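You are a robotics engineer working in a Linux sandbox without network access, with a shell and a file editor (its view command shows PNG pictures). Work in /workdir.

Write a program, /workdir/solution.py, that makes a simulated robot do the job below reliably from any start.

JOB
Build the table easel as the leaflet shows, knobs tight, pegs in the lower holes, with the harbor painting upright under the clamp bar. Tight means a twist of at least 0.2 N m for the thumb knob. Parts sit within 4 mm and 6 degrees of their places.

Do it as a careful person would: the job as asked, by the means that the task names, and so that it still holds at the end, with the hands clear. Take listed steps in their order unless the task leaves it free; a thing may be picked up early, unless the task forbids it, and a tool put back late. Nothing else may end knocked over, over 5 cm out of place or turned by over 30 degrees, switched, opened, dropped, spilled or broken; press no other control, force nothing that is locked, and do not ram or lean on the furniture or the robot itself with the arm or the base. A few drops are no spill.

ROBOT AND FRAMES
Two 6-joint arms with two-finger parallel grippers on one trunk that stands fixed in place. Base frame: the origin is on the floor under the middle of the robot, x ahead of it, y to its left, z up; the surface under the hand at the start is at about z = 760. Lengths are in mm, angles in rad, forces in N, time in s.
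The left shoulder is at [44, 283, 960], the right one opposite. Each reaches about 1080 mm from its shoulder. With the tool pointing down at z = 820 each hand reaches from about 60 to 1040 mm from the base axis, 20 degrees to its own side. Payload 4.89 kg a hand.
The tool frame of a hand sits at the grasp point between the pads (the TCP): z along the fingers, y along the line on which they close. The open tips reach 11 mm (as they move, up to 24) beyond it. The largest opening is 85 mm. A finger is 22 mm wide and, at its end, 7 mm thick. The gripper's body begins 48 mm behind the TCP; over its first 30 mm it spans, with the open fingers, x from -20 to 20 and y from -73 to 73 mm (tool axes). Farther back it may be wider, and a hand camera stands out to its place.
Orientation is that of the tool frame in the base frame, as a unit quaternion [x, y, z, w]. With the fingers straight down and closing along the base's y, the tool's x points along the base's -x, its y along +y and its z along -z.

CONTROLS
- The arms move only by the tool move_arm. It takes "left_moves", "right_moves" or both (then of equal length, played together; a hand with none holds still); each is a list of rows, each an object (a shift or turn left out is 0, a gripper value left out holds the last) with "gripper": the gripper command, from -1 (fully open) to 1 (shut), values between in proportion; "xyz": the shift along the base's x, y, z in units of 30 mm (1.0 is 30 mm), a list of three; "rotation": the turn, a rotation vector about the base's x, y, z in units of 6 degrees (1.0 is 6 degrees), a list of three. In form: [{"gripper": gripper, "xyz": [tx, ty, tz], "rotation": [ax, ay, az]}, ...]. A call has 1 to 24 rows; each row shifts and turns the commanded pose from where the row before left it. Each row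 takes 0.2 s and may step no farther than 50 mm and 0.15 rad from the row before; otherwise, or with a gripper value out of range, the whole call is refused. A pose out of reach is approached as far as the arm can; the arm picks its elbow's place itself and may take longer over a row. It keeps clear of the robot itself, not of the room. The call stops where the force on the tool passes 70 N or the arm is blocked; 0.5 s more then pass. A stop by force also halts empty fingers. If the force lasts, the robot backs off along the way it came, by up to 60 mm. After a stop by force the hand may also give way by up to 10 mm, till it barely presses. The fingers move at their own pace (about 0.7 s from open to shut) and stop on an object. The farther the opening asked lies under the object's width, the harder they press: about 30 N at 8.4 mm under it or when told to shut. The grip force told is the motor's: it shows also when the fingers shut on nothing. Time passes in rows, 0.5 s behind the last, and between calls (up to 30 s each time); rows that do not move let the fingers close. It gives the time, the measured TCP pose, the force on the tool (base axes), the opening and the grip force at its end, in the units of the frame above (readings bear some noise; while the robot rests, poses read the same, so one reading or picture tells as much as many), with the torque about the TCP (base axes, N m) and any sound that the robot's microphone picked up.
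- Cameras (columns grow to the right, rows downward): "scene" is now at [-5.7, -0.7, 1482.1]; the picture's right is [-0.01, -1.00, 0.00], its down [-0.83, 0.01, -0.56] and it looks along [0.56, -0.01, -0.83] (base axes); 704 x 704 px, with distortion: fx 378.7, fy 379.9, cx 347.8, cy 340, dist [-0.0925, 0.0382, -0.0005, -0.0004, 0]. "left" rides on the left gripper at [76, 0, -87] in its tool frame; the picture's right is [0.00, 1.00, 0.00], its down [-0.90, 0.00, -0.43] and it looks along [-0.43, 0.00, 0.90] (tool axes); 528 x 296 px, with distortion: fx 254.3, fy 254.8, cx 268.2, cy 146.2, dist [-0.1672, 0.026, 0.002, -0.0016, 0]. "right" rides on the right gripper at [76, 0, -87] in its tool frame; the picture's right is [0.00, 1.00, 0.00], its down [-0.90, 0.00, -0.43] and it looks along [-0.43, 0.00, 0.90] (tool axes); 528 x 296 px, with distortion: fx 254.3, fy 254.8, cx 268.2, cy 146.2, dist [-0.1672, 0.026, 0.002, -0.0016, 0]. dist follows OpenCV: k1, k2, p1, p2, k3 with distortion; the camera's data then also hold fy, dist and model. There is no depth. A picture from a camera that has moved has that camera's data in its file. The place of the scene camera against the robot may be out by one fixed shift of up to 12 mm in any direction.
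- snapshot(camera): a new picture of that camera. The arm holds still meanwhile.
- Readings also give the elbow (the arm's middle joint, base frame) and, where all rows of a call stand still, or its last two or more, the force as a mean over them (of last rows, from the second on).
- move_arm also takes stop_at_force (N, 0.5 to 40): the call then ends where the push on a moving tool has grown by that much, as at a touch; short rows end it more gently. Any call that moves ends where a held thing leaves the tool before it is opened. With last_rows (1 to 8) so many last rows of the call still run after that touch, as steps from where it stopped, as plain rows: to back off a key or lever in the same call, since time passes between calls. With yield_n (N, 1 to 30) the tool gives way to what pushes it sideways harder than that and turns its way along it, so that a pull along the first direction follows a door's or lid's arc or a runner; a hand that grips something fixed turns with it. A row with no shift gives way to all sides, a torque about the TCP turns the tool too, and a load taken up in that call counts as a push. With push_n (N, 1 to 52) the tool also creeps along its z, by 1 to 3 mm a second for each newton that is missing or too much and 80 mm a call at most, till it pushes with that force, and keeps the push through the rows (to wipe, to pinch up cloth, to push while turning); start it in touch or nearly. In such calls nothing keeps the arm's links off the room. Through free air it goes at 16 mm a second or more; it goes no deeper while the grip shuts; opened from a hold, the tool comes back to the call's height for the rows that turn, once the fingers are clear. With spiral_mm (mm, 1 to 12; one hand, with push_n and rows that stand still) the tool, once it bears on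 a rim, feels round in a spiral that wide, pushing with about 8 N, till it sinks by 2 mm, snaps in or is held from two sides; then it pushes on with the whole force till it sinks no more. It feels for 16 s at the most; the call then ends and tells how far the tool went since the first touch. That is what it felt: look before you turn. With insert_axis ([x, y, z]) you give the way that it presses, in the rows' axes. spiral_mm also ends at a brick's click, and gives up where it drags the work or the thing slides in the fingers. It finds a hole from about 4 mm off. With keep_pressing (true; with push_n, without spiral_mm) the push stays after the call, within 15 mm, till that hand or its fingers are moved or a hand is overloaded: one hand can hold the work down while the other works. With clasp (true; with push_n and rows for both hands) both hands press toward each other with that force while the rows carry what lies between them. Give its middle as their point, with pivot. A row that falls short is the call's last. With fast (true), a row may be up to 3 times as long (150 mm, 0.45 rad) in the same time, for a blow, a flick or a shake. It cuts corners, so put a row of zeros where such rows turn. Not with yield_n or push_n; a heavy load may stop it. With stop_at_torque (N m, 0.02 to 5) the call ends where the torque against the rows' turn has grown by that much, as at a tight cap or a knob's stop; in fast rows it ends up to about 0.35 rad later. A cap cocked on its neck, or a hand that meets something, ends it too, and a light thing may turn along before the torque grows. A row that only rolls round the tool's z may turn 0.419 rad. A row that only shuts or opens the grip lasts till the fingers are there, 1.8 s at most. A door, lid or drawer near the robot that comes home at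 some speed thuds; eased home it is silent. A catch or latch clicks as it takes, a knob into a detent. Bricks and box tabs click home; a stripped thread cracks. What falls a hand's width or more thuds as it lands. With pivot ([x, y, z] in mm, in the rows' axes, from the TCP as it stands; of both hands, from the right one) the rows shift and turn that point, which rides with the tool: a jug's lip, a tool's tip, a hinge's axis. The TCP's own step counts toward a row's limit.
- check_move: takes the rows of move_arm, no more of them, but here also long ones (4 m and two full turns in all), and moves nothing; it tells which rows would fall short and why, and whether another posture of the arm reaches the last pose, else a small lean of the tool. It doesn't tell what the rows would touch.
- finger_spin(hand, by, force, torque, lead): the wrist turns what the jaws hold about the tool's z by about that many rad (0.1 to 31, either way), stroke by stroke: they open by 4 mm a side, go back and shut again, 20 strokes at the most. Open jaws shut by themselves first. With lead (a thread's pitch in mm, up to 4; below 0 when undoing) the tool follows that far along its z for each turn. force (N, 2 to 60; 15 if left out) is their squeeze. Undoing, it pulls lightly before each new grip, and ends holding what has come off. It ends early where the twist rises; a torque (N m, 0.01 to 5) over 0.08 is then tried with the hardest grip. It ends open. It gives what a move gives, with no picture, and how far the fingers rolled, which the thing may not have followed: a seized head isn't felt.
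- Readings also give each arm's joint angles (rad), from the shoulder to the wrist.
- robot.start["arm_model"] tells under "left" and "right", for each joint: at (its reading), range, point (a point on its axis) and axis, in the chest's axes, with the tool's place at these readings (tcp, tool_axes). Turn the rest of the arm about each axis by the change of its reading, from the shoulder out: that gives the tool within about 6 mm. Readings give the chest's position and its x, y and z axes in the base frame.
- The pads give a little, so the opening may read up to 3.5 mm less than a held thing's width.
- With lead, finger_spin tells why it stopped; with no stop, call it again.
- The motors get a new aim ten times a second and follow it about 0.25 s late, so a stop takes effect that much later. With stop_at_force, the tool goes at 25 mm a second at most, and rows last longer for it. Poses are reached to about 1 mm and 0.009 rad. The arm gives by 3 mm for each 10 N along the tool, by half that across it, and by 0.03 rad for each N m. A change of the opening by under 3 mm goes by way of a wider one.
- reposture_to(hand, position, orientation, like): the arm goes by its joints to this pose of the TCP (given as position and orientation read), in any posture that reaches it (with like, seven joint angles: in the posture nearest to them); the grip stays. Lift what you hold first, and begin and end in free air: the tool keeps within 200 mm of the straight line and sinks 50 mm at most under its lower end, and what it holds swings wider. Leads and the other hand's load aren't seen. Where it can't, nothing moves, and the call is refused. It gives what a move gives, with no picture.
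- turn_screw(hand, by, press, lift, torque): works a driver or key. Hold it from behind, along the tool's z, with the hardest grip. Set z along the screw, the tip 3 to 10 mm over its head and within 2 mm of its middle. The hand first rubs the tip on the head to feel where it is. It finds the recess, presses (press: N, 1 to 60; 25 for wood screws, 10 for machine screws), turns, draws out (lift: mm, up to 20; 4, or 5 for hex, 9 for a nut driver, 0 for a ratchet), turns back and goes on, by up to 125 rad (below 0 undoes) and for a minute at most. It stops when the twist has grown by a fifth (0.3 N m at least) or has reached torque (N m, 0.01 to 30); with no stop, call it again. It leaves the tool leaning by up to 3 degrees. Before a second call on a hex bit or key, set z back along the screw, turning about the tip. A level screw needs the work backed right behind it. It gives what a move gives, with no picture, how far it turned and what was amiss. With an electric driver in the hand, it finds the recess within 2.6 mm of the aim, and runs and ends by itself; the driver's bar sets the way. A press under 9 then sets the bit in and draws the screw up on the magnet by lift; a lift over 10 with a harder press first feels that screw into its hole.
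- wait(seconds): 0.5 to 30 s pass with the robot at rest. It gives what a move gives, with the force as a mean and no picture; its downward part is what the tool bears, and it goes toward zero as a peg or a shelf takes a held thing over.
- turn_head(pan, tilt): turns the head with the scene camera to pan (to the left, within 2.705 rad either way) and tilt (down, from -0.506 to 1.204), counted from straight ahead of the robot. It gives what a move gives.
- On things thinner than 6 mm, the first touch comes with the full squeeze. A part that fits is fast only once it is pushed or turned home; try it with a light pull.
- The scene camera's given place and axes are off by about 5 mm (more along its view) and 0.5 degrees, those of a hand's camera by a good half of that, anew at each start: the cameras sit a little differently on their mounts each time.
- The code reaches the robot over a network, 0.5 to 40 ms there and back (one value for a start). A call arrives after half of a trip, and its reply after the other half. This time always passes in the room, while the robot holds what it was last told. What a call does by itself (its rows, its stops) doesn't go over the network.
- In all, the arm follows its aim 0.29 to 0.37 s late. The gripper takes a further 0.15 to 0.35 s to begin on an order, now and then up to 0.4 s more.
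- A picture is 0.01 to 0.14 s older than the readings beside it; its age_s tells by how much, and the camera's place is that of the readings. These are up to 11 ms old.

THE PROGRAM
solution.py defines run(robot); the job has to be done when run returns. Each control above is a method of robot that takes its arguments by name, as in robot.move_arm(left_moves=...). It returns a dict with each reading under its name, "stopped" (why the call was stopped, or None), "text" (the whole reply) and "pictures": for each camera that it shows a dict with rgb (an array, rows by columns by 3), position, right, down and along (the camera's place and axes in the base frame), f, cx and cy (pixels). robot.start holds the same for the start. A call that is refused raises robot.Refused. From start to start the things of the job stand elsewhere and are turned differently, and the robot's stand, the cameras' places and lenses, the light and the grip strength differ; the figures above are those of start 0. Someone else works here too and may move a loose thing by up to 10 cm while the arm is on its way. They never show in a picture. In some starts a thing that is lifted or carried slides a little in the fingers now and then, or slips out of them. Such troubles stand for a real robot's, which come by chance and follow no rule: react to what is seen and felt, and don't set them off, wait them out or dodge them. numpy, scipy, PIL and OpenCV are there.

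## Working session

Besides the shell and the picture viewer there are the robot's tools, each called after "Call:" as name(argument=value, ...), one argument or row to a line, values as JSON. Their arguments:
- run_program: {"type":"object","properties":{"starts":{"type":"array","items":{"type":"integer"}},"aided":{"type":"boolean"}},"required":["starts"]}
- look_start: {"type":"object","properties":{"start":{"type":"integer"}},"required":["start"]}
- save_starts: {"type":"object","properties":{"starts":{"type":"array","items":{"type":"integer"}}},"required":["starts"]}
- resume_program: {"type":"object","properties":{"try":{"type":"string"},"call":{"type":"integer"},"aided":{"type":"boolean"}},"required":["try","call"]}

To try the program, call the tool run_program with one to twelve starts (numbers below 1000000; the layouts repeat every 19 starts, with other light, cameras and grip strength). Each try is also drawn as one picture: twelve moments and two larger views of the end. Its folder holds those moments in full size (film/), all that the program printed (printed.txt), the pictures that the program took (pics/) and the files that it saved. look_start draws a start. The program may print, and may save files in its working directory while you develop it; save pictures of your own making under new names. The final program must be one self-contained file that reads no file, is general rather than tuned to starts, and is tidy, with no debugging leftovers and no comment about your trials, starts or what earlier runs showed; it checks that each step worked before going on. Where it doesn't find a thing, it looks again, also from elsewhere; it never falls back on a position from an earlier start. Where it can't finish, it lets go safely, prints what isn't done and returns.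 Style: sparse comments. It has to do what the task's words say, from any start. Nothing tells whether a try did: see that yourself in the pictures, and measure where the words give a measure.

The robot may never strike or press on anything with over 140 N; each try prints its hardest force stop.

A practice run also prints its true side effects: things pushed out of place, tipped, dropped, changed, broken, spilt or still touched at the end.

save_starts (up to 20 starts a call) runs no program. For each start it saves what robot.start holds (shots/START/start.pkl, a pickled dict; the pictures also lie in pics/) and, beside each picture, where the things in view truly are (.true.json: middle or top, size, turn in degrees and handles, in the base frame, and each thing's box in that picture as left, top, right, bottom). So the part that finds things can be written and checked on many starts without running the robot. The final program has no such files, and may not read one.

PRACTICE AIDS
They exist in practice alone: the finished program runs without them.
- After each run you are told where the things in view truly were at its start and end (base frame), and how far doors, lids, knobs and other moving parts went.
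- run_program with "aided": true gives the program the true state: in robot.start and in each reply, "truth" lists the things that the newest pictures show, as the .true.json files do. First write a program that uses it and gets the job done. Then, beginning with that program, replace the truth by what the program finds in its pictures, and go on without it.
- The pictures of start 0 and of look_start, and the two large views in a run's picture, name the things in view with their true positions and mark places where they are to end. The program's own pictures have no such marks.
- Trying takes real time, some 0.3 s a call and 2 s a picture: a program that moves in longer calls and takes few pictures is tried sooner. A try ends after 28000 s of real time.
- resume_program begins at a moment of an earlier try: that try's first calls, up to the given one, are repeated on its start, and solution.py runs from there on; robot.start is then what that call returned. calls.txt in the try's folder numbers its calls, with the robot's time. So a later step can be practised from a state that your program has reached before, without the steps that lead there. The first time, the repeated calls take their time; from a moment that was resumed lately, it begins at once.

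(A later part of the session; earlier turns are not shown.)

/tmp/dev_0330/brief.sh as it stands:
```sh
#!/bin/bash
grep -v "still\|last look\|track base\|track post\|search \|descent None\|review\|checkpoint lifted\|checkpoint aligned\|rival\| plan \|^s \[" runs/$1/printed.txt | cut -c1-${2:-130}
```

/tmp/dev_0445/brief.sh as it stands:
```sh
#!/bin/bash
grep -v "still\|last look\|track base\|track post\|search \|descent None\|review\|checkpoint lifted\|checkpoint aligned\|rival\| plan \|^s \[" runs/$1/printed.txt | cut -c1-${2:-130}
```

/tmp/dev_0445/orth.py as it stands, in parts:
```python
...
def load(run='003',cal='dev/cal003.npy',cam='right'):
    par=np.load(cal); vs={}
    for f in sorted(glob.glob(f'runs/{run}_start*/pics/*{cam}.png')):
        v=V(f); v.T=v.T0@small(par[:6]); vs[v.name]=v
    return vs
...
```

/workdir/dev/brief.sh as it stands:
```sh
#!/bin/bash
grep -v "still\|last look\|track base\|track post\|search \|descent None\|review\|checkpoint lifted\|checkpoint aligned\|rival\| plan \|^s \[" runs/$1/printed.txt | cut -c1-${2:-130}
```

```bash
cd /workdir && bash dev/brief.sh 016_start7 140 | grep -v "^\.$" | grep -v "\] enter\|\] touch\|\] descent\|\] result\|\] spin None\|\] shut" | head -190
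```

```text
[48 97s] layout [7]
[49 128s] == checkpoint socket rail
[49 128s] INJECTED MOVE base
[84 214s] views base sup 0.08 weak 0.06 len 6500 d=[ 0.9 -0.3 -0. ] r=[-0.6 -0.1  0.2]
[84 214s] refind base sup 0.65 weak 0.63 len 6062 d=[ 45.5 -55.4   2.8] r=[  -0.1   -0.3 -176.2] 2644.21
[84 214s] refind base sup 0.65 weak 0.63 len 6062 d=[ 45.6 -55.4   2.8] r=[  -0.1   -0.2 -176.2] 2657.87
[84 214s] refind base sup 0.65 weak 0.63 len 6062 d=[ 45.6 -55.4   2.8] r=[  -0.1   -0.3 -176.2] 2648.14
[105 292s] track socket rail sup 0.74 weak 0.69 len 2415 d=[-0.5  0.4 -0.4] r=[-0.4  0.  -0. ]
[127 328s] grip socket rail sup 0.60 weak 0.57 len 951 d=[ 0.8 -0.7 -2.4] r=[ 0.2 -0.1 -0.2]
[127 328s] align 3.14 [ 1.14 -0.2  38.52] 0.47
[131 332s] grip socket rail sup 0.57 weak 0.54 len 979 d=[-0.2  0.3 -0.2] r=[0.5 0.1 0.3]
[131 332s] align 0.46 [-0.51  0.36  9.16] 0.63
[136 343s] home stopped [-0.19  0.28  0.91] [-1.7  0.3  0.6] [-0.04 -0.02 -0.13]
[144 349s] seat socket rail sup 0.60 weak 0.55 len 988 d=[-0.4  0.4  0.7] r=[ 0.3 -0.1  0. ]
[145 351s] == checkpoint knob
[162 388s] track knob sup 0.29 weak 0.18 len 568 d=[ 1.2 -0.8  0.1] r=[-0.5 -0.3  0.4]
[187 456s] views knob sup 0.04 weak 0.04 len 558 d=[-0.3  0.3  0.5] r=[-0.1  0.4  0. ]
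[187 456s] refind knob sup 0.78 weak 0.75 len 520 d=[69.2 18.5 -6.4] r=[-0.7 -1.6 20. ] 248.16
[187 456s] refind knob None [705.7 -68.7 764.5] r=[0. 0. 0.] None
[197 492s] track knob sup 0.77 weak 0.74 len 571 d=[0.2 1.  0.4] r=[ 1.3  0.1 -0.2]
[223 541s] grip knob sup 0.71 weak 0.64 len 222 d=[-0.1 -0.3  0.7] r=[-0.1 -0.2  0. ]
[223 541s] align 1.84 [ 1.54 -0.74 43.14] 0.31
[227 544s] grip knob sup 0.60 weak 0.50 len 209 d=[-0.1  0.1 -0.7] r=[-0.  -0.1  0. ]
[227 544s] align 0.67 [-0.51 -0.84  8.39] 0.29
[233 559s] pull 5.59 [-0.88  0.13  5.59] [ 0.2 -0.3  0. ] [-0.01  0.01  0.  ]
[238 726s] spin the twist at the wrist rose to the torque asked for : 4.032
[242 728s] seat knob sup 0.72 weak 0.69 len 164 d=[-0.1  0.6  0.7] r=[-0.  0. -0.]
[243 729s] == checkpoint knob
[261 774s] track knob sup 0.75 weak 0.71 len 570 d=[ 0.  -0.   0.7] r=[ 0.7 -0.1 -0.3]
[289 822s] grip knob sup 0.78 weak 0.70 len 238 d=[-0.1 -1.   0.2] r=[ 0.  -0.1 -0. ]
[289 822s] align 1.40 [ 0.01 -1.23 42.62] 0.43
[293 826s] grip knob sup 0.77 weak 0.70 len 234 d=[ 0.4  0.2 -0.1] r=[ 0.  -0.1  0. ]
[293 826s] align 0.40 [ 0.21 -0.18  8.97] 0.43
[302 844s] pull 5.57 [-0.68  0.85  5.57] [ 0.6 -0.3  1.6] [-0.02  0.07 -0.01]
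[307 1013s] spin the twist at the wrist rose to the torque asked for : 3.944
[311 1016s] seat knob sup 0.81 weak 0.77 len 227 d=[ 1.1 -0.1 -0.3] r=[ 0. -0.  0.]
[312 1017s] == checkpoint post
[360 1114s] track socket rail sup 0.60 weak 0.56 len 846 d=[ 0.4  0.2 -0.7] r=[0.3 0.1 0.1]
[393 1178s] grip post sup 0.85 weak 0.72 len 710 d=[-0.9 -1.5 -2.8] r=[-0.2  0.2 -0.1]
[393 1178s] align 3.54 [ 0.04 -2.06 38.55] 0.54
[398 1183s] grip post sup 0.81 weak 0.69 len 761 d=[-0.1  0.3  0.1] r=[ 0.4  0.1 -0. ]
[398 1183s] align 0.94 [0.97 0.18 9.34] 0.14
[406 1199s] home stopped [ 1.57  3.09 -1.58] [ 1.2 -1.5 -0.3] [ 0.   -0.15  0.02]
[414 1205s] seat post sup 0.85 weak 0.61 len 854 d=[ 1.9  0.2 -1.2] r=[-0.9  0.2  0.1]
[415 1207s] == checkpoint post
[423 1228s] track socket rail sup 0.56 weak 0.52 len 792 d=[ 1.2  0.7 -0.7] r=[-0.  -0.  -0.3]
[454 1295s] grip post sup 0.65 weak 0.46 len 753 d=[ 1.1 -4.2 -1. ] r=[-0.5 -0.8 -0.5]
[454 1295s] align 4.57 [ 2.75 -2.8  40.11] 1.35
[461 1310s] grip post sup 0.67 weak 0.52 len 747 d=[-0.  -0.1 -0.4] r=[-0.1 -0.1 -0.4]
[461 1310s] align 0.53 [ 0.26 -0.14 41.63] 0.54
[465 1313s] grip post sup 0.67 weak 0.37 len 770 d=[-0.   0.6  0.1] r=[ 0.1 -0.  -0.5]
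[465 1313s] align 1.36 [-0.61  1.78  8.38] 0.68
[469 1316s] grip post sup 0.68 weak 0.39 len 770 d=[ 0.2 -0.4 -0.2] r=[-0.1  0.  -0.5]
[469 1316s] align 0.35 [-0.46 -0.08  8.86] 0.59
[476 1327s] home stopped [ 1.28  0.68 29.91] [ 1.2 -1.4 -1.6] [-0.04 -0.09  0.  ]
[479 1335s] home None [ 1.42  0.83 -2.96] [ 2.9 -1.8 10.7] [ 0.06 -0.17  0.06]
[487 1342s] seat post sup 0.80 weak 0.72 len 769 d=[ 1.1  0.3 -1.8] r=[-0.7  0.3 -0.3]
[488 1343s] == checkpoint peg
[504 1381s] track peg sup 0.79 weak 0.64 len 347 d=[-0.1  0.3 -0. ] r=[ 2.3 -0.3 -0.5]
[531 1428s] grip peg sup 0.58 weak 0.41 len 230 d=[-0.4  1.   1.6] r=[-0.5  0.2  0.7]
[531 1428s] align 1.99 [-0.36  0.77 41.87] 0.87
[535 1432s] grip peg sup 0.56 weak 0.41 len 252 d=[-0.5 -0.6 -0.1] r=[-0.7  0.1  0.5]
[535 1432s] align 0.43 [-0.24 -0.56  8.99] 0.91
[540 1442s] home stopped [-0.8   0.19 -1.08] [-2.4  0.5  0. ] [-0.05  0.04  0.03]
[548 1449s] seat peg sup 0.63 weak 0.55 len 202 d=[-0.8  1.1 -1.4] r=[ 0.9 -0.1 -0.4]
[549 1451s] == checkpoint peg
[565 1489s] track peg sup 0.76 weak 0.71 len 358 d=[-0.2  0.2  0.1] r=[ 1.5  0.1 -1. ]
[582 1520s] INJECTED DROP peg [655.5 -54.  855.2] r=[ -3.2  15.  -90.8]
[583 1522s] SOUND ['heard: thud, thud']
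Trying again: injected.
[585 1525s] == checkpoint trouble
[615 1603s] views peg sup 0.02 weak 0.01 len 297 d=[-0.8 -2.6 -0.4] r=[ 0.1 -0.  -0. ]
[615 1603s] refind peg None [659.3  10.4 775. ] r=[-0.  0. 90.] None
[615 1603s] refind peg None [659.3  10.4 775. ] r=[-0.  0. 90.] None
[659 1695s] views peg sup 0.02 weak 0.01 len 529 d=[-0.7 -2.5 -0.3] r=[ 0.  -0.  -0.1]
[659 1695s] refind peg None [659.3  10.4 775. ] r=[-0. -0. 90.] None
[659 1695s] refind peg sup 0.55 weak 0.46 len 79 d=[ 658.2 -245.9   11.5] r=[-3.2  0.5  0.1] 19.75
[701 1785s] views peg sup 0.03 weak 0.01 len 738 d=[-0.6 -2.4  0. ] r=[ 0.2 -0.  -0.2]
[701 1785s] refind peg sup 0.45 weak 0.43 len 129 d=[ 679.1 -325.    -9. ] r=[2.1 1.8 9.8] 19.94
[701 1785s] refind peg sup 0.40 weak 0.34 len 70 d=[777.7 131.2  23. ] r=[-5.3 -4.9 78.6] 7.21
[709 1813s] track peg sup 0.08 weak 0.08 len 368 d=[ 2.2 -2.6  0.4] r=[-0.8  0.  -2.7]
[709 1813s] refind peg None [984.3 689.5 766. ] r=[ 0.2  3.1 99.8] None
[709 1813s] refind peg sup 0.40 weak 0.34 len 70 d=[174.1 433.7  20.1] r=[-8.5 -4.4 68.8] 7.21
Trying again: the peg is not to be found.
[710 1822s] == checkpoint trouble
[739 1899s] views peg sup 0.02 weak 0.02 len 300 d=[-0.3 -2.8 -0.3] r=[ 0.2  0.  -0. ]
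[739 1899s] refind peg None [659.3  10.4 775. ] r=[ 0.  0. 90.] None
[739 1899s] refind peg None [659.3  10.4 775. ] r=[ 0.  0. 90.] None
[783 1991s] views peg sup 0.03 weak 0.02 len 534 d=[-0.1 -2.3 -0.5] r=[0.5 0.  0.1]
[783 1991s] refind peg sup 0.37 weak 0.30 len 54 d=[ 673.1 -277.9   -3.6] r=[ 7.2  0.5 12.9] 3.97
[783 1991s] refind peg sup 0.58 weak 0.48 len 79 d=[ 658.2 -248.6   10.7] r=[-3.8  0.9 -3.1] 22.46
[825 2084s] views peg sup 0.03 weak 0.02 len 743 d=[-0.3 -2.3 -0.5] r=[0.3 0.  0.1]
[825 2084s] refind peg sup 0.49 weak 0.47 len 154 d=[ 678.8 -325.8   -9.1] r=[ 1.9 -0.3  9.8] 29.81
[825 2084s] refind peg None [659.3  10.4 775. ] r=[ 0.  0. 90.] None
[833 2111s] track peg sup 0.12 weak 0.10 len 364 d=[ 2.2 -3.  -0.3] r=[ 0.5 -0.1 -2.8]
[833 2111s] refind peg None [985.1 689.2 765.9] r=[ 1.8  1.3 99.8] None
[833 2111s] refind peg None [985.1 689.2 765.9] r=[ 1.8  1.3 99.8] None
Trying again: the peg is not to be found.
[834 2121s] == checkpoint trouble
[863 2198s] views peg sup 0.03 weak 0.02 len 300 d=[-0.4 -2.7 -0.5] r=[ 0.1 -0.   0.1]
[863 2198s] refind peg None [659.3  10.4 775. ] r=[ 0.  0. 90.] None
[863 2198s] refind peg None [659.3  10.4 775. ] r=[ 0.  0. 90.] None
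[907 2290s] views peg sup 0.03 weak 0.02 len 534 d=[-0.8 -2.5 -0.8] r=[-0.2 -0.   0.1]
[907 2290s] refind peg sup 0.43 weak 0.34 len 86 d=[ 665.3 -266.1    2.4] r=[ 1.5  0.7 -4.3] 11.55
[907 2290s] refind peg sup 0.42 weak 0.31 len 89 d=[ 655.1 -254.5   13.4] r=[-9.5 -1.2 -5.6] 10.71
[949 2380s] views peg sup 0.03 weak 0.02 len 743 d=[-0.9 -2.3 -1. ] r=[-0.4 -0.   0.2]
[949 2380s] refind peg None [659.3  10.4 775. ] r=[-0.  0. 90.] None
[949 2380s] refind peg None [659.3  10.4 775. ] r=[-0.  0. 90.] None
Trying again: the peg is not to be found.
[949 2380s] GAVE UP the peg is not in its place
[950 2391s] == checkpoint ledge
[965 2425s] track ledge sup 0.77 weak 0.74 len 2072 d=[-0.3  0.2 -0.5] r=[-0.5 -0.  -0.2]
[987 2465s] INJECTED DROP ledge [ 755.9  297.9 1069. ] r=[ -1.9   2.1 -94.5]
[988 2467s] SOUND ['heard: thud, thud']
Trying again: injected.
[990 2469s] == checkpoint trouble
[1022 2542s] views ledge sup 0.05 weak 0.04 len 3316 d=[ 1.  -0.1 -0.4] r=[0.2 0.1 0.1]
[1022 2542s] refind ledge sup 0.71 weak 0.67 len 3640 d=[ 4.9 88.2  7.1] r=[-13.2   5.6 -45.2] 1769.35
[1022 2542s] refind ledge sup 0.71 weak 0.67 len 3640 d=[ 4.9 88.2  7.1] r=[-13.2   5.6 -45.2] 1769.57
[1022 2542s] refind ledge sup 0.71 weak 0.67 len 3648 d=[ 4.9 88.2  7.1] r=[-13.2   5.6 -45.2] 1771.94
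[1031 2594s] track ledge sup 0.74 weak 0.66 len 2140 d=[ 0.2  0.4 -1. ] r=[ 0.5 -0.1 -0.1]
[1031 2594s] dislodge ledge [758.8 310.3 769.6] r=[-12.8   5.3 -45.3]
[1039 2643s] nudge ledge None [36.99 31.71  0.03] [-0.1 -0.9  0.2]
[1049 2661s] track ledge sup 0.77 weak 0.67 len 2059 d=[-2.   3.6 -2.7] r=[12.2  0.1 -0.3]
[1049 2661s] dislodge ledge [793.8 342.5 766.1] r=[ -1.2   0.5 -45.8]
[1057 2711s] nudge ledge None [37.32 31.86 -0.19] [ 0.2 -1.   0.5]
[1067 2728s] track ledge sup 0.09 weak 0.09 len 2093 d=[-1.5  0.7 -0.8] r=[-3.  -3.4  0.7]
[1092 2795s] views ledge sup 0.17 weak 0.14 len 3754 d=[ 0.9 -0.6 -0.4] r=[-1.5  1.7  0.3]
[1092 2795s] refind ledge sup 0.73 weak 0.69 len 3706 d=[5.3 6.3 3.6] r=[ -0.3   0.  -18.8] 1999.87
[1092 2795s] refind ledge sup 0.74 weak 0.69 len 3562 d=[5.3 6.3 3.7] r=[ -0.3   0.  -18.8] 1968.70
[1092 2795s] refind ledge sup 0.74 weak 0.69 len 3562 d=[5.3 6.3 3.7] r=[ -0.3   0.  -18.8] 1969.40
[1101 2848s] track ledge sup 0.72 weak 0.68 len 2079 d=[ 0.3  0.5 -1. ] r=[0.1 0.1 0.1]
[1129 2909s] grip ledge sup 0.67 weak 0.55 len 1427 d=[-1.3 -0.2  0.6] r=[-0.1 -0.7  0.6]
[1133 2916s] grip ledge sup 0.76 weak 0.65 len 1461 d=[-0.1 -0.1 -0.1] r=[-0.2  0.3 -0.1]
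[1153 2959s] grip ledge sup 0.78 weak 0.68 len 731 d=[-0.6 -0.7  0.6] r=[-0.1  0.3  0.4]
[1153 2959s] align 0.71 [-1.47 -0.29 42.26] 0.89
[1158 2964s] grip ledge sup 0.65 weak 0.46 len 814 d=[-0.1  0.1  0. ] r=[ 0.1 -0.2 -0.2]
[1158 2964s] align 0.65 [-0.24  0.59  8.58] 0.41
[1167 2988s] home stopped [-0.75 -1.1  -1.  ] [-1.4 -0.3  2. ] [0.16 0.02 0.24]
[1175 2994s] seat ledge sup 0.49 weak 0.40 len 596 d=[ 1.5 -3.3 -2.3] r=[-0.5 -3.4  2. ]
[1176 2997s] == checkpoint painting
[1192 3038s] track painting sup 0.63 weak 0.54 len 2526 d=[-0.5  0.2  0.4] r=[-0.7 -0.7  0.1]
[1205 3064s] scoop down stopped [ 0.2  -9.73 -2.17] [0.4 0.9 0.2]
[1207 3068s] scoop in None [-0.    2.37 -1.77] [-0.3  0.3 -0.3]
[1211 3071s] scoop shut 11.20 [-0.4 -0.5  2.2]
[1212 3075s] scoop up 3.90 [ 1.1 -0.2  0.4]
[1216 3084s] INJECTED DROP painting [ 733.6 -176.4  922.5] r=[  7.3 -77.1 -41.4]
Trying again: injected.
[1219 3088s] == checkpoint trouble
[1251 3168s] views painting sup 0.08 weak 0.05 len 3665 d=[ 0.6 -0.2  0.1] r=[-0.1  1.2  0.5]
[1251 3168s] refind painting sup 0.70 weak 0.64 len 4318 d=[96.1 -3.4  5.8] r=[  0.9   1.2 143.4] 2542.78
[1251 3168s] refind painting sup 0.70 weak 0.64 len 4318 d=[96.1 -3.4  5.8] r=[  0.9   1.3 143.4] 2546.80
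[1251 3168s] refind painting sup 0.70 weak 0.64 len 4325 d=[96.1 -3.4  5.8] r=[  0.9   1.3 143.4] 2553.78
[1258 3210s] track painting sup 0.69 weak 0.52 len 2448 d=[ 0.2 -0.4  0.7] r=[ 0.4 -0.1  0. ]
[1269 3228s] scoop down stopped [-5.99 -7.84  4.85] [0.6 0.1 0.3]
[1271 3232s] scoop in None [1.41 2.16 6.25] [-0.6 -0.3  0.4]
[1275 3235s] scoop shut 0.00 [-1.3 -0.1 -0.4]
[1276 3239s] scoop up 0.00 [ 0.3  0.5 -0.4]
[1285 3257s] track painting sup 0.20 weak 0.15 len 2400 d=[ 2.6  6.  -0.1] r=[ 1.7  1.5 -0.2]
[1285 3257s] dislodge painting [ 829.9 -166.4  778. ] r=[  5.9   3.8 -41.7]
[1292 3285s] nudge painting None [ -8.95 -46.52  -0.59] [0.2 3.2 0.2]
[1301 3301s] track painting sup 0.19 weak 0.16 len 2473 d=[ 0.1  4.6 -2.7] r=[ 1.6 -1.2  6.3]
[1301 3301s] dislodge painting [ 828.8 -200.2  775.8] r=[  8.2   1.7 -28.4]
[1309 3330s] nudge painting None [ -9.18 -47.02  -0.  ] [ 0.9  2.3 -0.1]
[1319 3348s] track painting sup 0.65 weak 0.60 len 2504 d=[-0.6  2.  -0.5] r=[ 0.6 -0.8  0.4]
[1330 3373s] scoop down stopped [-9.44  3.6   0.09] [0.  0.6 1.8]
[1332 3377s] scoop in None [0.86 0.5  0.89] [-0.6 -0.2 -0.3]
[1336 3380s] scoop shut 10.80 [0.7 0.9 2.4]
[1337 3384s] scoop up 5.20 [-0.2  0.2  0.6]
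[1351 3417s] grip painting sup 0.59 weak 0.58 len 1669 d=[-0.3 -4.2 -0.4] r=[ 0.3 -0.2 -0.5]
[1355 3422s] grip painting sup 0.57 weak 0.55 len 1741 d=[ 0.1 -0.6 -0.6] r=[-0.   0.3 -0.2]
[1375 3467s] grip painting sup 0.68 weak 0.58 len 1074 d=[-3.4  1.9 -1. ] r=[ 0.1 -0.5  0.4]
[1375 3467s] align 3.69 [-3.08 -0.26 43.92] 0.71
[1382 3482s] slid 567.64 624.94
[1382 3482s] grip painting sup 0.66 weak 0.57 len 1262 d=[-0.1 -0.2 -1.3] r=[ 0.6  0.7 -0.1]
[1382 3482s] align 1.22 [-0.    0.21 41.97] 0.92
[1386 3486s] grip painting sup 0.69 weak 0.57 len 1405 d=[-0.1 -0.3 -0.2] r=[ 0.2  0.1 -0. ]
[1386 3486s] align 0.35 [-0.36 -0.61  8.54] 0.42
[1393 3498s] home stopped [ 0.49 -0.9  -1.38] [-0.6  0.5  1.5] [-0.08  0.03  0.01]
[1401 3504s] seat painting sup 0.70 weak 0.51 len 1034 d=[-3.7 -6.3 -2. ] r=[ 0.9 -0.4  6.5]
[1411 3531s] seat painting sup 0.61 weak 0.39 len 1743 d=[-2.7 -6.6 -0.3] r=[ 0.2 -1.2  6.5]
[1412 3533s] == checkpoint trouble
[1426 3555s] home None [-2.58 -1.62 -6.35] [0.  0.4 2.7] [0.05 0.07 0.07]
[1434 3562s] seat painting sup 0.91 weak 0.88 len 465 d=[-2.9 -3.2 -0.9] r=[-0.2 -0.9  0.1]
[1443 3582s] seat painting sup 0.62 weak 0.41 len 1753 d=[-2.  -6.6 -1.6] r=[ 1.  -0.3  6.5]
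[1444 3584s] == checkpoint trouble
[1459 3611s] home None [-2.68 -1.38 -6.6 ] [-0.1  0.5  2.1] [-0.02  0.05  0.07]
[1467 3619s] seat painting sup 0.83 weak 0.39 len 502 d=[-2.2  3.5 -0.8] r=[-0.6 -0.6 -0.5]
[1476 3639s] seat painting sup 0.62 weak 0.40 len 1752 d=[-2.8 -6.4 -1.7] r=[ 1.1 -0.3  6.6]
[1476 3639s] GAVE UP the painting is not in its place
```

```bash
cd /workdir && grep "search" runs/016_start7/printed.txt | head -30 | cut -c1-150;  bash dev/brief.sh 016_start6 140 | grep -v "^\.$" | grep -v "\] enter\|\] touch\|\] descent\|\] result\|\] spin None\|\] shut\|\] align\|\] views" | head -170
```

```text
[48 97s] search base [  0.65   0.61 712.62  66.49 778.51]
[48 97s] search socket rail [  0.72   0.67 812.72 346.9  793.79]
[48 97s] search ledge [  0.77   0.69 747.22 352.92 785.95]
[48 97s] search post [  0.88   0.79 687.38 358.6  781.45]
[48 97s] search post [  0.81   0.78 606.15 366.23 774.68]
[48 97s] search top rail [   0.82    0.77  632.91 -199.28  786.77]
[48 97s] search clamp bar [   0.86    0.78  692.92 -199.21  778.89]
[48 97s] search painting [   0.68    0.6   786.99 -199.11  780.99]
[48 97s] search peg [   0.78    0.77  671.01 -363.24  775.  ]
[48 97s] search peg [   0.78    0.75  671.14 -313.22  774.85]
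[48 97s] search knob [   0.82    0.77  760.   -383.19  776.39]
[48 97s] search knob [  0.75   0.62 705.65 -68.67 767.75]
[48 97s] search board [   0.57    0.51  728.5  -248.39  762.7 ]
[48 97s] search board [  0.49   0.32 725.11 354.73 762.22]
[48 96s] layout [6]
[49 127s] == checkpoint socket rail
[63 156s] track socket rail sup 0.73 weak 0.70 len 1777 d=[ 0.1 -0.5 -0.9] r=[-1.  -0.1 -0.1]
[85 195s] INJECTED DROP socket rail [705.8 100.2 839.6] r=[  0.   -0.5 -89.6]
Trying again: injected.
[88 198s] == checkpoint trouble
[91 199s] seat socket rail sup 0.58 weak 0.44 len 630 d=[ 0.5 -0.9  1. ] r=[-0.3  0.1 -0.1]
[92 201s] == checkpoint knob
[110 239s] track knob sup 0.27 weak 0.16 len 568 d=[ 0.5 -0.7 -0.5] r=[-0.3 -0.4  0. ]
[135 304s] refind knob sup 0.78 weak 0.76 len 618 d=[ 6.6 68.2 16.8] r=[175.5  34.6   2.1] 324.69
[135 304s] refind knob None [553.4 -22.1 764.5] r=[0. 0. 0.] None
[146 351s] track knob sup 0.72 weak 0.69 len 562 d=[-1.   0.5  0. ] r=[1.  1.1 0.2]
[178 424s] grip knob sup 0.75 weak 0.69 len 328 d=[ 0.1  0.4 -0. ] r=[-0.2 -0.2  0. ]
[184 438s] grip knob sup 0.63 weak 0.59 len 302 d=[ 0.6 -0.1 -0.6] r=[ 0.1 -0.2  0. ]
[206 487s] grip knob sup 0.75 weak 0.67 len 242 d=[-0.3  0.2 -0.2] r=[-0.1  0.2 -0. ]
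[210 490s] grip knob sup 0.68 weak 0.62 len 242 d=[-0.5  0.2 -0.2] r=[-0.1  0.1 -0. ]
[220 510s] pull 4.78 [ 0.73 -0.26  4.78] [ 1.2 -1.2  1.1] [-0.03 -0.04  0.02]
[227 678s] spin the twist at the wrist rose to the torque asked for : 4.957
[231 680s] seat knob sup 0.82 weak 0.76 len 150 d=[-0.5 -0.1 -2.2] r=[-0. -0.  0.]
[232 682s] == checkpoint knob
[250 723s] track knob sup 0.69 weak 0.67 len 545 d=[ 0.2 -0.1 -0.3] r=[-1.6 -0.7 -0.4]
[271 766s] INJECTED DROP knob [705.6  -4.1 841. ] r=[  0.1  -0.  -90.1]
Trying again: injected.
[274 770s] == checkpoint trouble
[304 825s] refind knob None [705.7  -4.1 764.5] r=[0. 0. 0.] None
[304 825s] refind knob None [705.7  -4.1 764.5] r=[0. 0. 0.] None
[347 936s] refind knob None [705.7  -4.1 764.5] r=[0. 0. 0.] None
[347 936s] refind knob None [705.7  -4.1 764.5] r=[0. 0. 0.] None
[389 1047s] refind knob None [705.7  -4.1 764.5] r=[0. 0. 0.] None
[389 1047s] refind knob sup 0.84 weak 0.83 len 587 d=[-0.1 -0.1 31.5] r=[ 0.9 -0.7 23.6] 317.26
[399 1101s] track knob sup 0.75 weak 0.73 len 490 d=[0.6 0.5 0.1] r=[0.9 0.2 0.1]
[424 1145s] grip knob sup 0.73 weak 0.70 len 225 d=[-0.1  0.1 -0. ] r=[-0.1 -0.1  0. ]
[428 1148s] grip knob sup 0.68 weak 0.64 len 236 d=[-0.  -0.2 -0.1] r=[-0.1 -0.1  0. ]
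[437 1167s] pull 4.41 [ 2.1  -0.    4.41] [ 0.  -4.6  1.1] [-0.01 -0.04  0.  ]
[444 1335s] spin the twist at the wrist rose to the torque asked for : 3.159
[448 1337s] seat knob sup 0.77 weak 0.73 len 158 d=[ 0.7 -0.6 -0.9] r=[ 0. -0.  0.]
[449 1338s] == checkpoint post
[457 1359s] track socket rail sup 0.59 weak 0.55 len 832 d=[ 0.  -0.  -1.3] r=[0.4 0.1 0.3]
[464 1375s] INJECTED MOVE post
[501 1459s] refind post sup 0.85 weak 0.79 len 2603 d=[-170.3   -7.2  175.7] r=[-122.7    4.2 -127.8] 1584.37
[501 1459s] refind post sup 0.85 weak 0.79 len 2603 d=[-170.3   -7.2  175.7] r=[-122.7    4.2 -127.8] 1584.25
[501 1459s] refind post sup 0.85 weak 0.79 len 2603 d=[-170.3   -7.2  175.7] r=[-122.7    4.2 -127.8] 1584.50
[538 1559s] grip post sup 0.87 weak 0.84 len 655 d=[ 0.3 -3.  -0.7] r=[-0.5 -0.1  0. ]
[544 1564s] grip post sup 0.85 weak 0.75 len 650 d=[ 0.1  0.  -0.1] r=[ 0.  0. -0.]
[557 1587s] home stopped [ 1.52 -0.02 -1.73] [ 1.  -0.1  1.3] [-0.02  0.03 -0.01]
[565 1593s] seat post sup 0.82 weak 0.74 len 747 d=[ 1.5 -0.3 -1.7] r=[-0.6 -0.1 -0. ]
[566 1595s] == checkpoint post
[574 1616s] track socket rail sup 0.54 weak 0.51 len 775 d=[ 1.3 -0.3 -0.4] r=[ 0.2 -0.2 -0.3]
[601 1663s] INJECTED DROP post [621.4 321.8 843.6] r=[   1.8   56.2 -101.2]
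Trying again: injected.
[604 1667s] == checkpoint trouble
[611 1681s] track socket rail sup 0.54 weak 0.51 len 793 d=[-0.  -0.   0.2] r=[ 0.1 -0.1 -0. ]
[635 1739s] refind post sup 0.83 weak 0.74 len 2054 d=[-199.8    6.6  228.5] r=[ 8.1 87.8  8.7] 1212.68
[635 1739s] refind post sup 0.83 weak 0.74 len 2054 d=[-199.8    6.6  228.5] r=[ 8.1 87.8  8.7] 1212.64
[635 1739s] refind post sup 0.83 weak 0.74 len 2074 d=[-199.8    6.5  228.4] r=[ 7.6 87.8  8.2] 1221.77
[644 1792s] dislodge post [800.8 416.5 767.1] r=[   8.2  121.3 -121.4]
[653 1842s] nudge post None [ -7.16 -47.15   0.07] [2.7 1.7 2.3]
[688 1927s] refind post sup 0.74 weak 0.68 len 2376 d=[-162.3    7.9  119.9] r=[ 1.7 87.4  1.2] 1185.94
[688 1927s] refind post None [677.3 253.6 775. ] r=[-69.3  69.3 -69.3] None
[688 1927s] refind post sup 0.74 weak 0.70 len 2383 d=[-162.3    7.8  119.9] r=[ 2.2 87.4  1.8] 1183.60
[697 1980s] dislodge post [797.3 415.5 767.1] r=[   2.7  123.4 -123.3]
[703 2025s] nudge post stopped in row 6 (left hand): the force on the tool changed by as much as was asked; the commanded pose now lies on t
[713 2045s] dislodge post [797.1 415.4 766.5] r=[   3.2  123.  -123.4]
[722 2098s] nudge post None [ -7.92 -46.92   0.69] [2.1 1.8 0.1]
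[757 2177s] refind post sup 0.77 weak 0.75 len 2397 d=[-157.8    8.1  116.7] r=[ 2.2 85.5  1.8] 1262.76
[757 2177s] refind post None [675.  252.6 775. ] r=[-69.3  69.3 -69.3] None
[757 2177s] refind post sup 0.78 weak 0.75 len 2398 d=[-157.8    8.2  116.6] r=[ 2.8 85.4  2.5] 1282.17
[766 2229s] dislodge post [791.8 410.  766.1] r=[  -1.1  122.9 -123.6]
[775 2278s] nudge post None [ -7.49 -47.16   1.32] [3.5 1.7 0. ]
[808 2353s] refind post sup 0.76 weak 0.73 len 2382 d=[-155.1    8.1  112.8] r=[ 2.8 84.2  2.5] 1238.03
[808 2353s] refind post sup 0.76 weak 0.73 len 2381 d=[-155.2    8.2  112.8] r=[-119.4    3.6 -132. ] 1236.37
[808 2353s] refind post sup 0.76 weak 0.73 len 2376 d=[-155.1    8.1  112.8] r=[ 2.7 84.2  2.4] 1234.10
[817 2405s] dislodge post [786.3 402.3 766.5] r=[  -2.5  122.4 -122.9]
[826 2454s] nudge post None [ -7.18 -46.67   1.58] [3.4 2.2 0.4]
[859 2531s] refind post sup 0.75 weak 0.71 len 2370 d=[-147.4    8.2  109.3] r=[ 2.2 82.   1.9] 1220.96
[859 2531s] refind post sup 0.57 weak 0.54 len 1196 d=[-290.7  -12.3   -8.7] r=[69.5 70.4 68.2] 325.61
[859 2531s] refind post sup 0.75 weak 0.71 len 2370 d=[-147.4    8.2  109.3] r=[ 2.1 82.   1.8] 1220.62
[868 2584s] dislodge post [780.  387.4 766.1] r=[  -5.7  121.7 -122.1]
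Trying again: the post cannot be grasped where it lies.
[869 2615s] == checkpoint trouble
[875 2627s] track socket rail sup 0.53 weak 0.49 len 791 d=[ 0.1  0.  -0.2] r=[ 0. -0.  0.]
[882 2641s] dislodge post [780.1 387.2 766.2] r=[  -5.2  121.5 -121.8]
Trying again: the post cannot be grasped where it lies.
[883 2672s] == checkpoint trouble
[889 2685s] track socket rail sup 0.52 weak 0.49 len 788 d=[ 0.  -0.   0.1] r=[ 0.1 -0.   0. ]
[896 2700s] dislodge post [779.9 386.9 766.5] r=[  -7.1  122.2 -122.8]
Trying again: the post cannot be grasped where it lies.
[896 2700s] GAVE UP the post is not in its place
[897 2731s] == checkpoint peg
[911 2764s] track peg sup 0.76 weak 0.62 len 343 d=[ 0.3 -0.2 -0.2] r=[ 0.9 -0.  -0.4]
[933 2804s] grip peg sup 0.58 weak 0.44 len 203 d=[ 0.7 -0.2  1.6] r=[-0.4  0.   0.3]
[938 2809s] grip peg sup 0.59 weak 0.48 len 196 d=[-0.6  0.1  0.1] r=[-0.2  0.1  0.4]
[946 2822s] home stopped [-0.02 -0.64 -0.54] [-1.1 -0.4  1.4] [ 0.02  0.02 -0.01]
[954 2828s] seat peg sup 0.63 weak 0.59 len 198 d=[-0.4  0.6 -1.5] r=[ 0.3 -0.   0.1]
[955 2830s] == checkpoint peg
[972 2871s] track peg sup 0.76 weak 0.65 len 333 d=[-0.3 -0.1 -0.1] r=[ 1.   0.2 -0.7]
[995 2921s] track peg sup 0.02 weak 0.01 len 334 d=[ 0.9  0.6 -0.6] r=[ 0.3 -0.  -0.2]
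[1018 2979s] refind peg sup 0.60 weak 0.55 len 497 d=[-39.6 -40.6  -8.2] r=[-1.1  2.3 20.1] 148.71
[1018 2979s] refind peg None [ 625.3 -313.5  775. ] r=[-0.  0. 90.] None
[1025 2998s] track peg sup 0.73 weak 0.62 len 354 d=[ 0.3  0.6 -0.5] r=[ 1.   0.1 -2.2]
[1025 2998s] dislodge peg [ 665.2 -353.1  766.3] r=[ -2.2   2.  107.9]
Trying again: the peg cannot be grasped where it lies.
[1026 3029s] == checkpoint trouble
[1041 3072s] track peg sup 0.76 weak 0.67 len 351 d=[ 0.1 -0.8  0.3] r=[ 2.2  0.  -1.3]
[1041 3072s] dislodge peg [ 666.  -352.7  766.7] r=[ -0.8   4.  106.4]
Trying again: the peg cannot be grasped where it lies.
[1042 3103s] == checkpoint trouble
[1057 3144s] track peg sup 0.73 weak 0.66 len 348 d=[0.1 0.1 0.5] r=[ 1.   0.2 -0.3]
[1057 3144s] dislodge peg [ 665.8 -352.7  767.2] r=[ -0.3   5.1 106.1]
Trying again: the peg cannot be grasped where it lies.
[1058 3175s] == checkpoint trouble
[1073 3217s] track peg sup 0.70 weak 0.62 len 348 d=[ 0.1  0.1 -0.2] r=[0.3 0.2 0. ]
[1073 3217s] dislodge peg [ 665.7 -352.7  767. ] r=[ -0.3   5.5 106.1]
Trying again: the peg cannot be grasped where it lies.
[1073 3217s] GAVE UP the peg is not in its place
[1074 3248s] == checkpoint ledge
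[1090 3292s] track ledge sup 0.12 weak 0.04 len 2082 d=[ 5.3 -1.8 -0.7] r=[ 3.6 -2.9 -2.8]
[1114 3350s] refind ledge sup 0.73 weak 0.71 len 3878 d=[-10.4 -17.3  11.9] r=[ -0.6   0.6 -91. ] 2146.29
[1114 3350s] refind ledge sup 0.74 weak 0.71 len 3878 d=[-10.4 -17.3  11.9] r=[ -0.6   0.6 -91. ] 2148.94
[1114 3350s] refind ledge sup 0.74 weak 0.71 len 3873 d=[-10.4 -17.3  11.9] r=[ -0.6   0.5 -91. ] 2149.93
[1123 3403s] track ledge sup 0.72 weak 0.66 len 2061 d=[ 0.3  0.1 -0.5] r=[-0.1  0.1 -0. ]
Trying again: the left hand has no free way.
[1142 3435s] == checkpoint trouble
[1159 3480s] grip ledge sup 0.75 weak 0.73 len 792 d=[-0.2 -0.2  0.4] r=[-0.3 -0.5  0.1]
[1163 3484s] grip ledge sup 0.78 weak 0.73 len 746 d=[-0.  -0.1 -0.1] r=[-0.1  0.1  0. ]
[1171 3507s] home stopped [-0.31 -1.9   3.37] [ 3.1 -2.1  1.8] [-0.08 -0.14  0.06]
[1173 3510s] home stopped [-0.27 -2.26  2.33] [0.6 0.9 0.7] [ 0.03 -0.05  0.06]
[1181 3517s] seat ledge sup 0.23 weak 0.11 len 436 d=[-4.2 -2.1 -5.7] r=[-0.5  1.   2.5]
[1190 3544s] seat ledge sup 0.18 weak 0.14 len 900 d=[ -2.1  -1.1 156.8] r=[-0.4 -0.   0.1]
[1191 3548s] == checkpoint trouble
[1194 3549s] seat ledge sup 0.20 weak 0.19 len 580 d=[-7.4 -1.6  2.3] r=[-0.6  2.4 -2.5]
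[1201 3568s] seat ledge sup 0.11 weak 0.09 len 320 d=[ -1.    2.6 164.7] r=[ 0.8  0.2 -0.4]
[1233 3651s] refind ledge sup 0.55 weak 0.41 len 345 d=[-256.5  206.2   23.9] r=[68.1 67.7 70.7] 76.13
[1233 3651s] refind ledge sup 0.78 weak 0.77 len 2524 d=[ -0.4 -16.5  24. ] r=[ 10.   14.2 137.9] 1639.12
[1233 3651s] refind ledge sup 0.77 weak 0.76 len 2622 d=[ -0.4 -16.5  24. ] r=[ 10.   14.1 137.9] 1667.51
unt
    _mount(cell, joint)
  File "solution.py", line 2317, in mount
    if attempt_joint(cell, joint):
  File "solution.py", line 2307, in attempt_joint
    felt = attach(cell, joint, fetch(cell, part, joint.path()))
  File "solution.py", line 2492, in fetch
    return _fetch(cell, part, path)
  File "solution.py", line 1936, in fetch
    cell.inspect(part)
  File "solution.py", line 1600, in inspect
    self.refind(part)
  File "solution.py", line 1593, in refind
    if self.examine(part):
  File "solution.py", line 1548, in examine
    views = self.look(arm, [part], part.middle, 165 + size / 5, size, 3 if part.shape is KNOB else 2)
  File "solution.py", line 1526, in look
    views += self.snap(arm)
  File "solution.py", line 1424, in snap
    self.call("wait", seconds=0.5)
  File "solution.py", line 2557, in call
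    raise RuntimeError("dev time limit")
RuntimeError: dev time limit

[1240 3700s] cpu 1385.31
```

```bash
cd /workdir && python - <<'E'
import json,glob
for n in (6,7,15):
    T={}
    for f in sorted(glob.glob(f'/workdir/shots/{n}/pics/*.true.json')):
        for t in json.load(open(f))['things']:
            T[(t['name'],tuple(t['centre']))]=t
    print(n,[ (k[0],k[1],t['tilt']) for k,t in T.items() if 'knob' in k[0] or 'peg' in k[0] or 'post' in k[0]])
E
grep "search" runs/016_start6/printed.txt | cut -c1-100; awk -F'[][ ]' '$2>=955 && $2<=1026' runs/016_start6/printed.txt | cut -c1-170; ls runs/016_start6 | grep -v "fit_\|state_"
```

```text
6 [('easel post', (577.0, 391.0, 783.0), 0), ('stop peg', (621.0, -264.0, 775.0), 90), ('easel post', (631.0, 393.0, 783.0), 0), ('stop peg', (621.0, -314.0, 775.0), 90), ('thumb knob', (579.0, -187.0, 778.0), 0), ('thumb knob', (552.0, -23.0, 770.0), 180), ('easel knob board', (678.0, -200.0, 770.0), 0), ('easel post board', (669.0, 395.0, 768.0), 0)]
7 [('easel post', (605.0, 366.0, 776.0), 32), ('stop peg', (671.0, -314.0, 775.0), 90), ('easel post', (686.0, 358.0, 783.0), 0), ('stop peg', (671.0, -364.0, 775.0), 90), ('thumb knob', (705.0, -70.0, 770.0), 0), ('thumb knob', (760.0, -384.0, 778.0), 0), ('easel post board', (724.0, 355.0, 768.0), 0), ('easel knob board', (728.0, -250.0, 770.0), 0)]
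15 [('easel post', (632.0, 314.0, 781.0), 3), ('stop peg', (671.0, -314.0, 775.0), 90), ('easel post', (579.0, 302.0, 767.0), 0), ('stop peg', (671.0, -364.0, 775.0), 90), ('thumb knob', (794.0, -439.0, 770.0), 0), ('thumb knob', (626.0, -427.0, 770.0), 0), ('easel post board', (718.0, 364.0, 768.0), 0), ('easel knob board', (728.0, -250.0, 770.0), 0)]
[48 96s] search base [  0.69   0.68 705.88 100.29 779.57]
[48 96s] search socket rail [  0.75   0.74 758.2  398.47 794.81]
[48 96s] search ledge [  0.72   0.62 692.65 395.78 786.55]
[48 96s] search post [  0.87   0.79 632.05 393.49 782.31]
[48 96s] search post [  0.79   0.77 577.88 391.33 782.37]
[48 96s] search top rail [   0.78    0.77  632.55 -381.36  770.41]
[48 96s] search clamp bar [   0.86    0.79  643.51 -149.22  778.93]
[48 96s] search painting [   0.69    0.59  737.77 -149.09  781.14]
[48 96s] search peg [   0.83    0.77  621.84 -263.15  775.03]
[48 96s] search peg [   0.78    0.77  621.77 -313.35  774.68]
[48 96s] search knob [   0.75    0.7   579.83 -186.2   776.96]
[48 96s] search knob [  0.73   0.71 553.38 -22.1  771.56]
[48 96s] search board [   0.58    0.55  679.85 -198.28  763.61]
[48 96s] search board [  0.51   0.47 671.35 395.09 764.34]
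[955 2830s] == checkpoint peg
[964 2850s] track base sup 0.58 weak 0.47 len 492 d=[ 0.3 -0.5 -0. ] r=[-0. -0.  0.]
[964 2850s] track post sup 0.82 weak 0.81 len 951 d=[-1.2  0.2 -1.1] r=[0.2 0.1 0.4]
[972 2871s] track peg sup 0.76 weak 0.65 len 333 d=[-0.3 -0.1 -0.1] r=[ 1.   0.2 -0.7]
[972 2871s] rival peg sup 0.77 weak 0.66 len 333 d=[-0.4 -0.1 -0.1] r=[ 1.1  2.1 -0.9] 152.32 155.97
[972 2871s] plan peg right 1.06 1.20 14.00 [  0.  -33.6  20.6] r=[-100.8  100.8   41.8]
[977 2889s] last look peg sup 0.68 weak 0.63 len 72 d=[0.4 0.3 0.2] r=[-0.4  0.   0.2]
[981 2893s] last look peg sup 0.74 weak 0.69 len 83 d=[0.  0.2 0.1] r=[-0.4  0.  -0. ]
[983 2898s] descent None [0.77 0.26]
[985 2900s] shut 0.30 15 [-0.3  0.2  0. ]
[995 2921s] track peg sup 0.02 weak 0.01 len 334 d=[ 0.9  0.6 -0.6] r=[ 0.3 -0.  -0.2]
[995 2921s] rival peg sup 0.02 weak 0.02 len 329 d=[ 1.5  3.  -6.6] r=[-1.5 -1.7 -0.9] -93.39 -91.47
[1018 2979s] views peg sup 0.01 weak 0.01 len 586 d=[-0.6 -0.4  0.2] r=[-1.9  0.1 -2.1]
[1018 2979s] refind peg sup 0.60 weak 0.55 len 497 d=[-39.6 -40.6  -8.2] r=[-1.1  2.3 20.1] 148.71
[1018 2979s] refind peg None [ 625.3 -313.5  775. ] r=[-0.  0. 90.] None
[1025 2998s] track peg sup 0.73 weak 0.62 len 354 d=[ 0.3  0.6 -0.5] r=[ 1.   0.1 -2.2]
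[1025 2998s] rival peg sup 0.73 weak 0.63 len 349 d=[ 0.3  0.5 -0.4] r=[ 1.3  3.3 -2.2] 151.60 151.93
[1025 2998s] dislodge peg [ 665.2 -353.1  766.3] r=[ -2.2   2.  107.9]
[1026 3029s] == checkpoint trouble
calls.txt
done.txt
film
film.png
pics
printed.txt
solution.py
```

```bash
cd /workdir/runs/016_start6 && ls fit_09[6-9]* fit_10[0-2]* fit_0110* | grep jpg; sed -n 978,990p calls.txt | cut -c1-200; cat ../../dev/zoom.py
```

```text
fit_0110_rival_11.jpg
fit_0110_track_11.jpg
fit_0964_track_0.jpg
fit_0964_track_4.jpg
fit_0972_rival_9.jpg
fit_0972_track_9.jpg
fit_0977_lastlook_9.jpg
fit_0981_lastlook_9.jpg
fit_0995_rival_9.jpg
fit_0995_track_9.jpg
fit_1018_refind_9.jpg
fit_1018_views_9.jpg
fit_1025_rival_9.jpg
fit_1025_track_9.jpg
978 2891.7 s move_arm
979 2892.8 s move_arm
980 2893.8 s wait
981 2893.8 s snapshot
982 2894.9 s move_arm
983 2898.0 s move_arm
984 2899.0 s move_arm
985 2900.5 s move_arm
986 2901.9 s move_arm
987 2903.8 s move_arm
988 2905.4 s move_arm
989 2911.3 s move_arm
990 2912.3 s wait
def crop(p,T,v,half=24,size=300,dots=True,gamma=0.6):
    c=v.project(apply(T,p.shape.middle)); d=np.linalg.norm(v.eye-apply(T,p.shape.middle)); h=half*v.K[0,0]/d; k=size/(2*h)
    M=np.array([[k,0,-k*(c[0]-h)],[0,k,-k*(c[1]-h)]])
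    im=cv2.warpAffine(np.clip(255*(v.rgb/255.)**gamma*1.1,0,255).astype(np.uint8),M,(size,size),flags=cv2.INTER_CUBIC)
    e=edge_evidence(p,T,v,2.5) if dots else None
    if e is not None:
        uv=v.project(apply(T,e[0]))@M[:,:2].T+M[:,2]
        m=(e[4]*np.exp(-.5*(e[3]/np.maximum(1,.6/e[2])[:,None])**2)).max(1)
        for q,kk,r in zip(uv,m,e[5]): cv2.circle(im,tuple(int(t) for t in np.round(q*16)),18,((0,255,0) if r else (0,255,255)) if kk>.4 else ((255,0,255) if r else (0,0,255)),-1,cv2.LINE_AA,4)
    return im[::-1,::-1]
def sheet(ims,cols,f='/tmp/m.png'):
    ims=list(ims); ims+=[ims[0]*0]*(-len(ims)%cols)
    cv2.imwrite(f,np.vstack([np.hstack(ims[i:i+cols]) for i in range(0,len(ims),cols)])[:,:,::-1])
```

```bash
cd /workdir/runs/016_start6 && python - <<'E'
import cv2,numpy as np
a=cv2.imread('fit_0981_lastlook_9.jpg'); b=cv2.imread('fit_1025_track_9.jpg'); c=cv2.imread('fit_0110_track_11.jpg')
b=cv2.resize(b,None,fx=.75,fy=.75); c=cv2.resize(c,None,fx=.5,fy=.5); a=cv2.resize(a,None,fx=.5,fy=.5)
W=1584
def pad(i): return np.pad(i,((0,0),(0,W-i.shape[1]),(0,0)))
h=max(a.shape[0],c.shape[0]); a=np.pad(a,((0,h-a.shape[0]),(0,0),(0,0)))
cv2.imwrite('/tmp/m.png',np.vstack([pad(np.hstack([a,c])),pad(b)]))
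E
```

```text
(no output)
```

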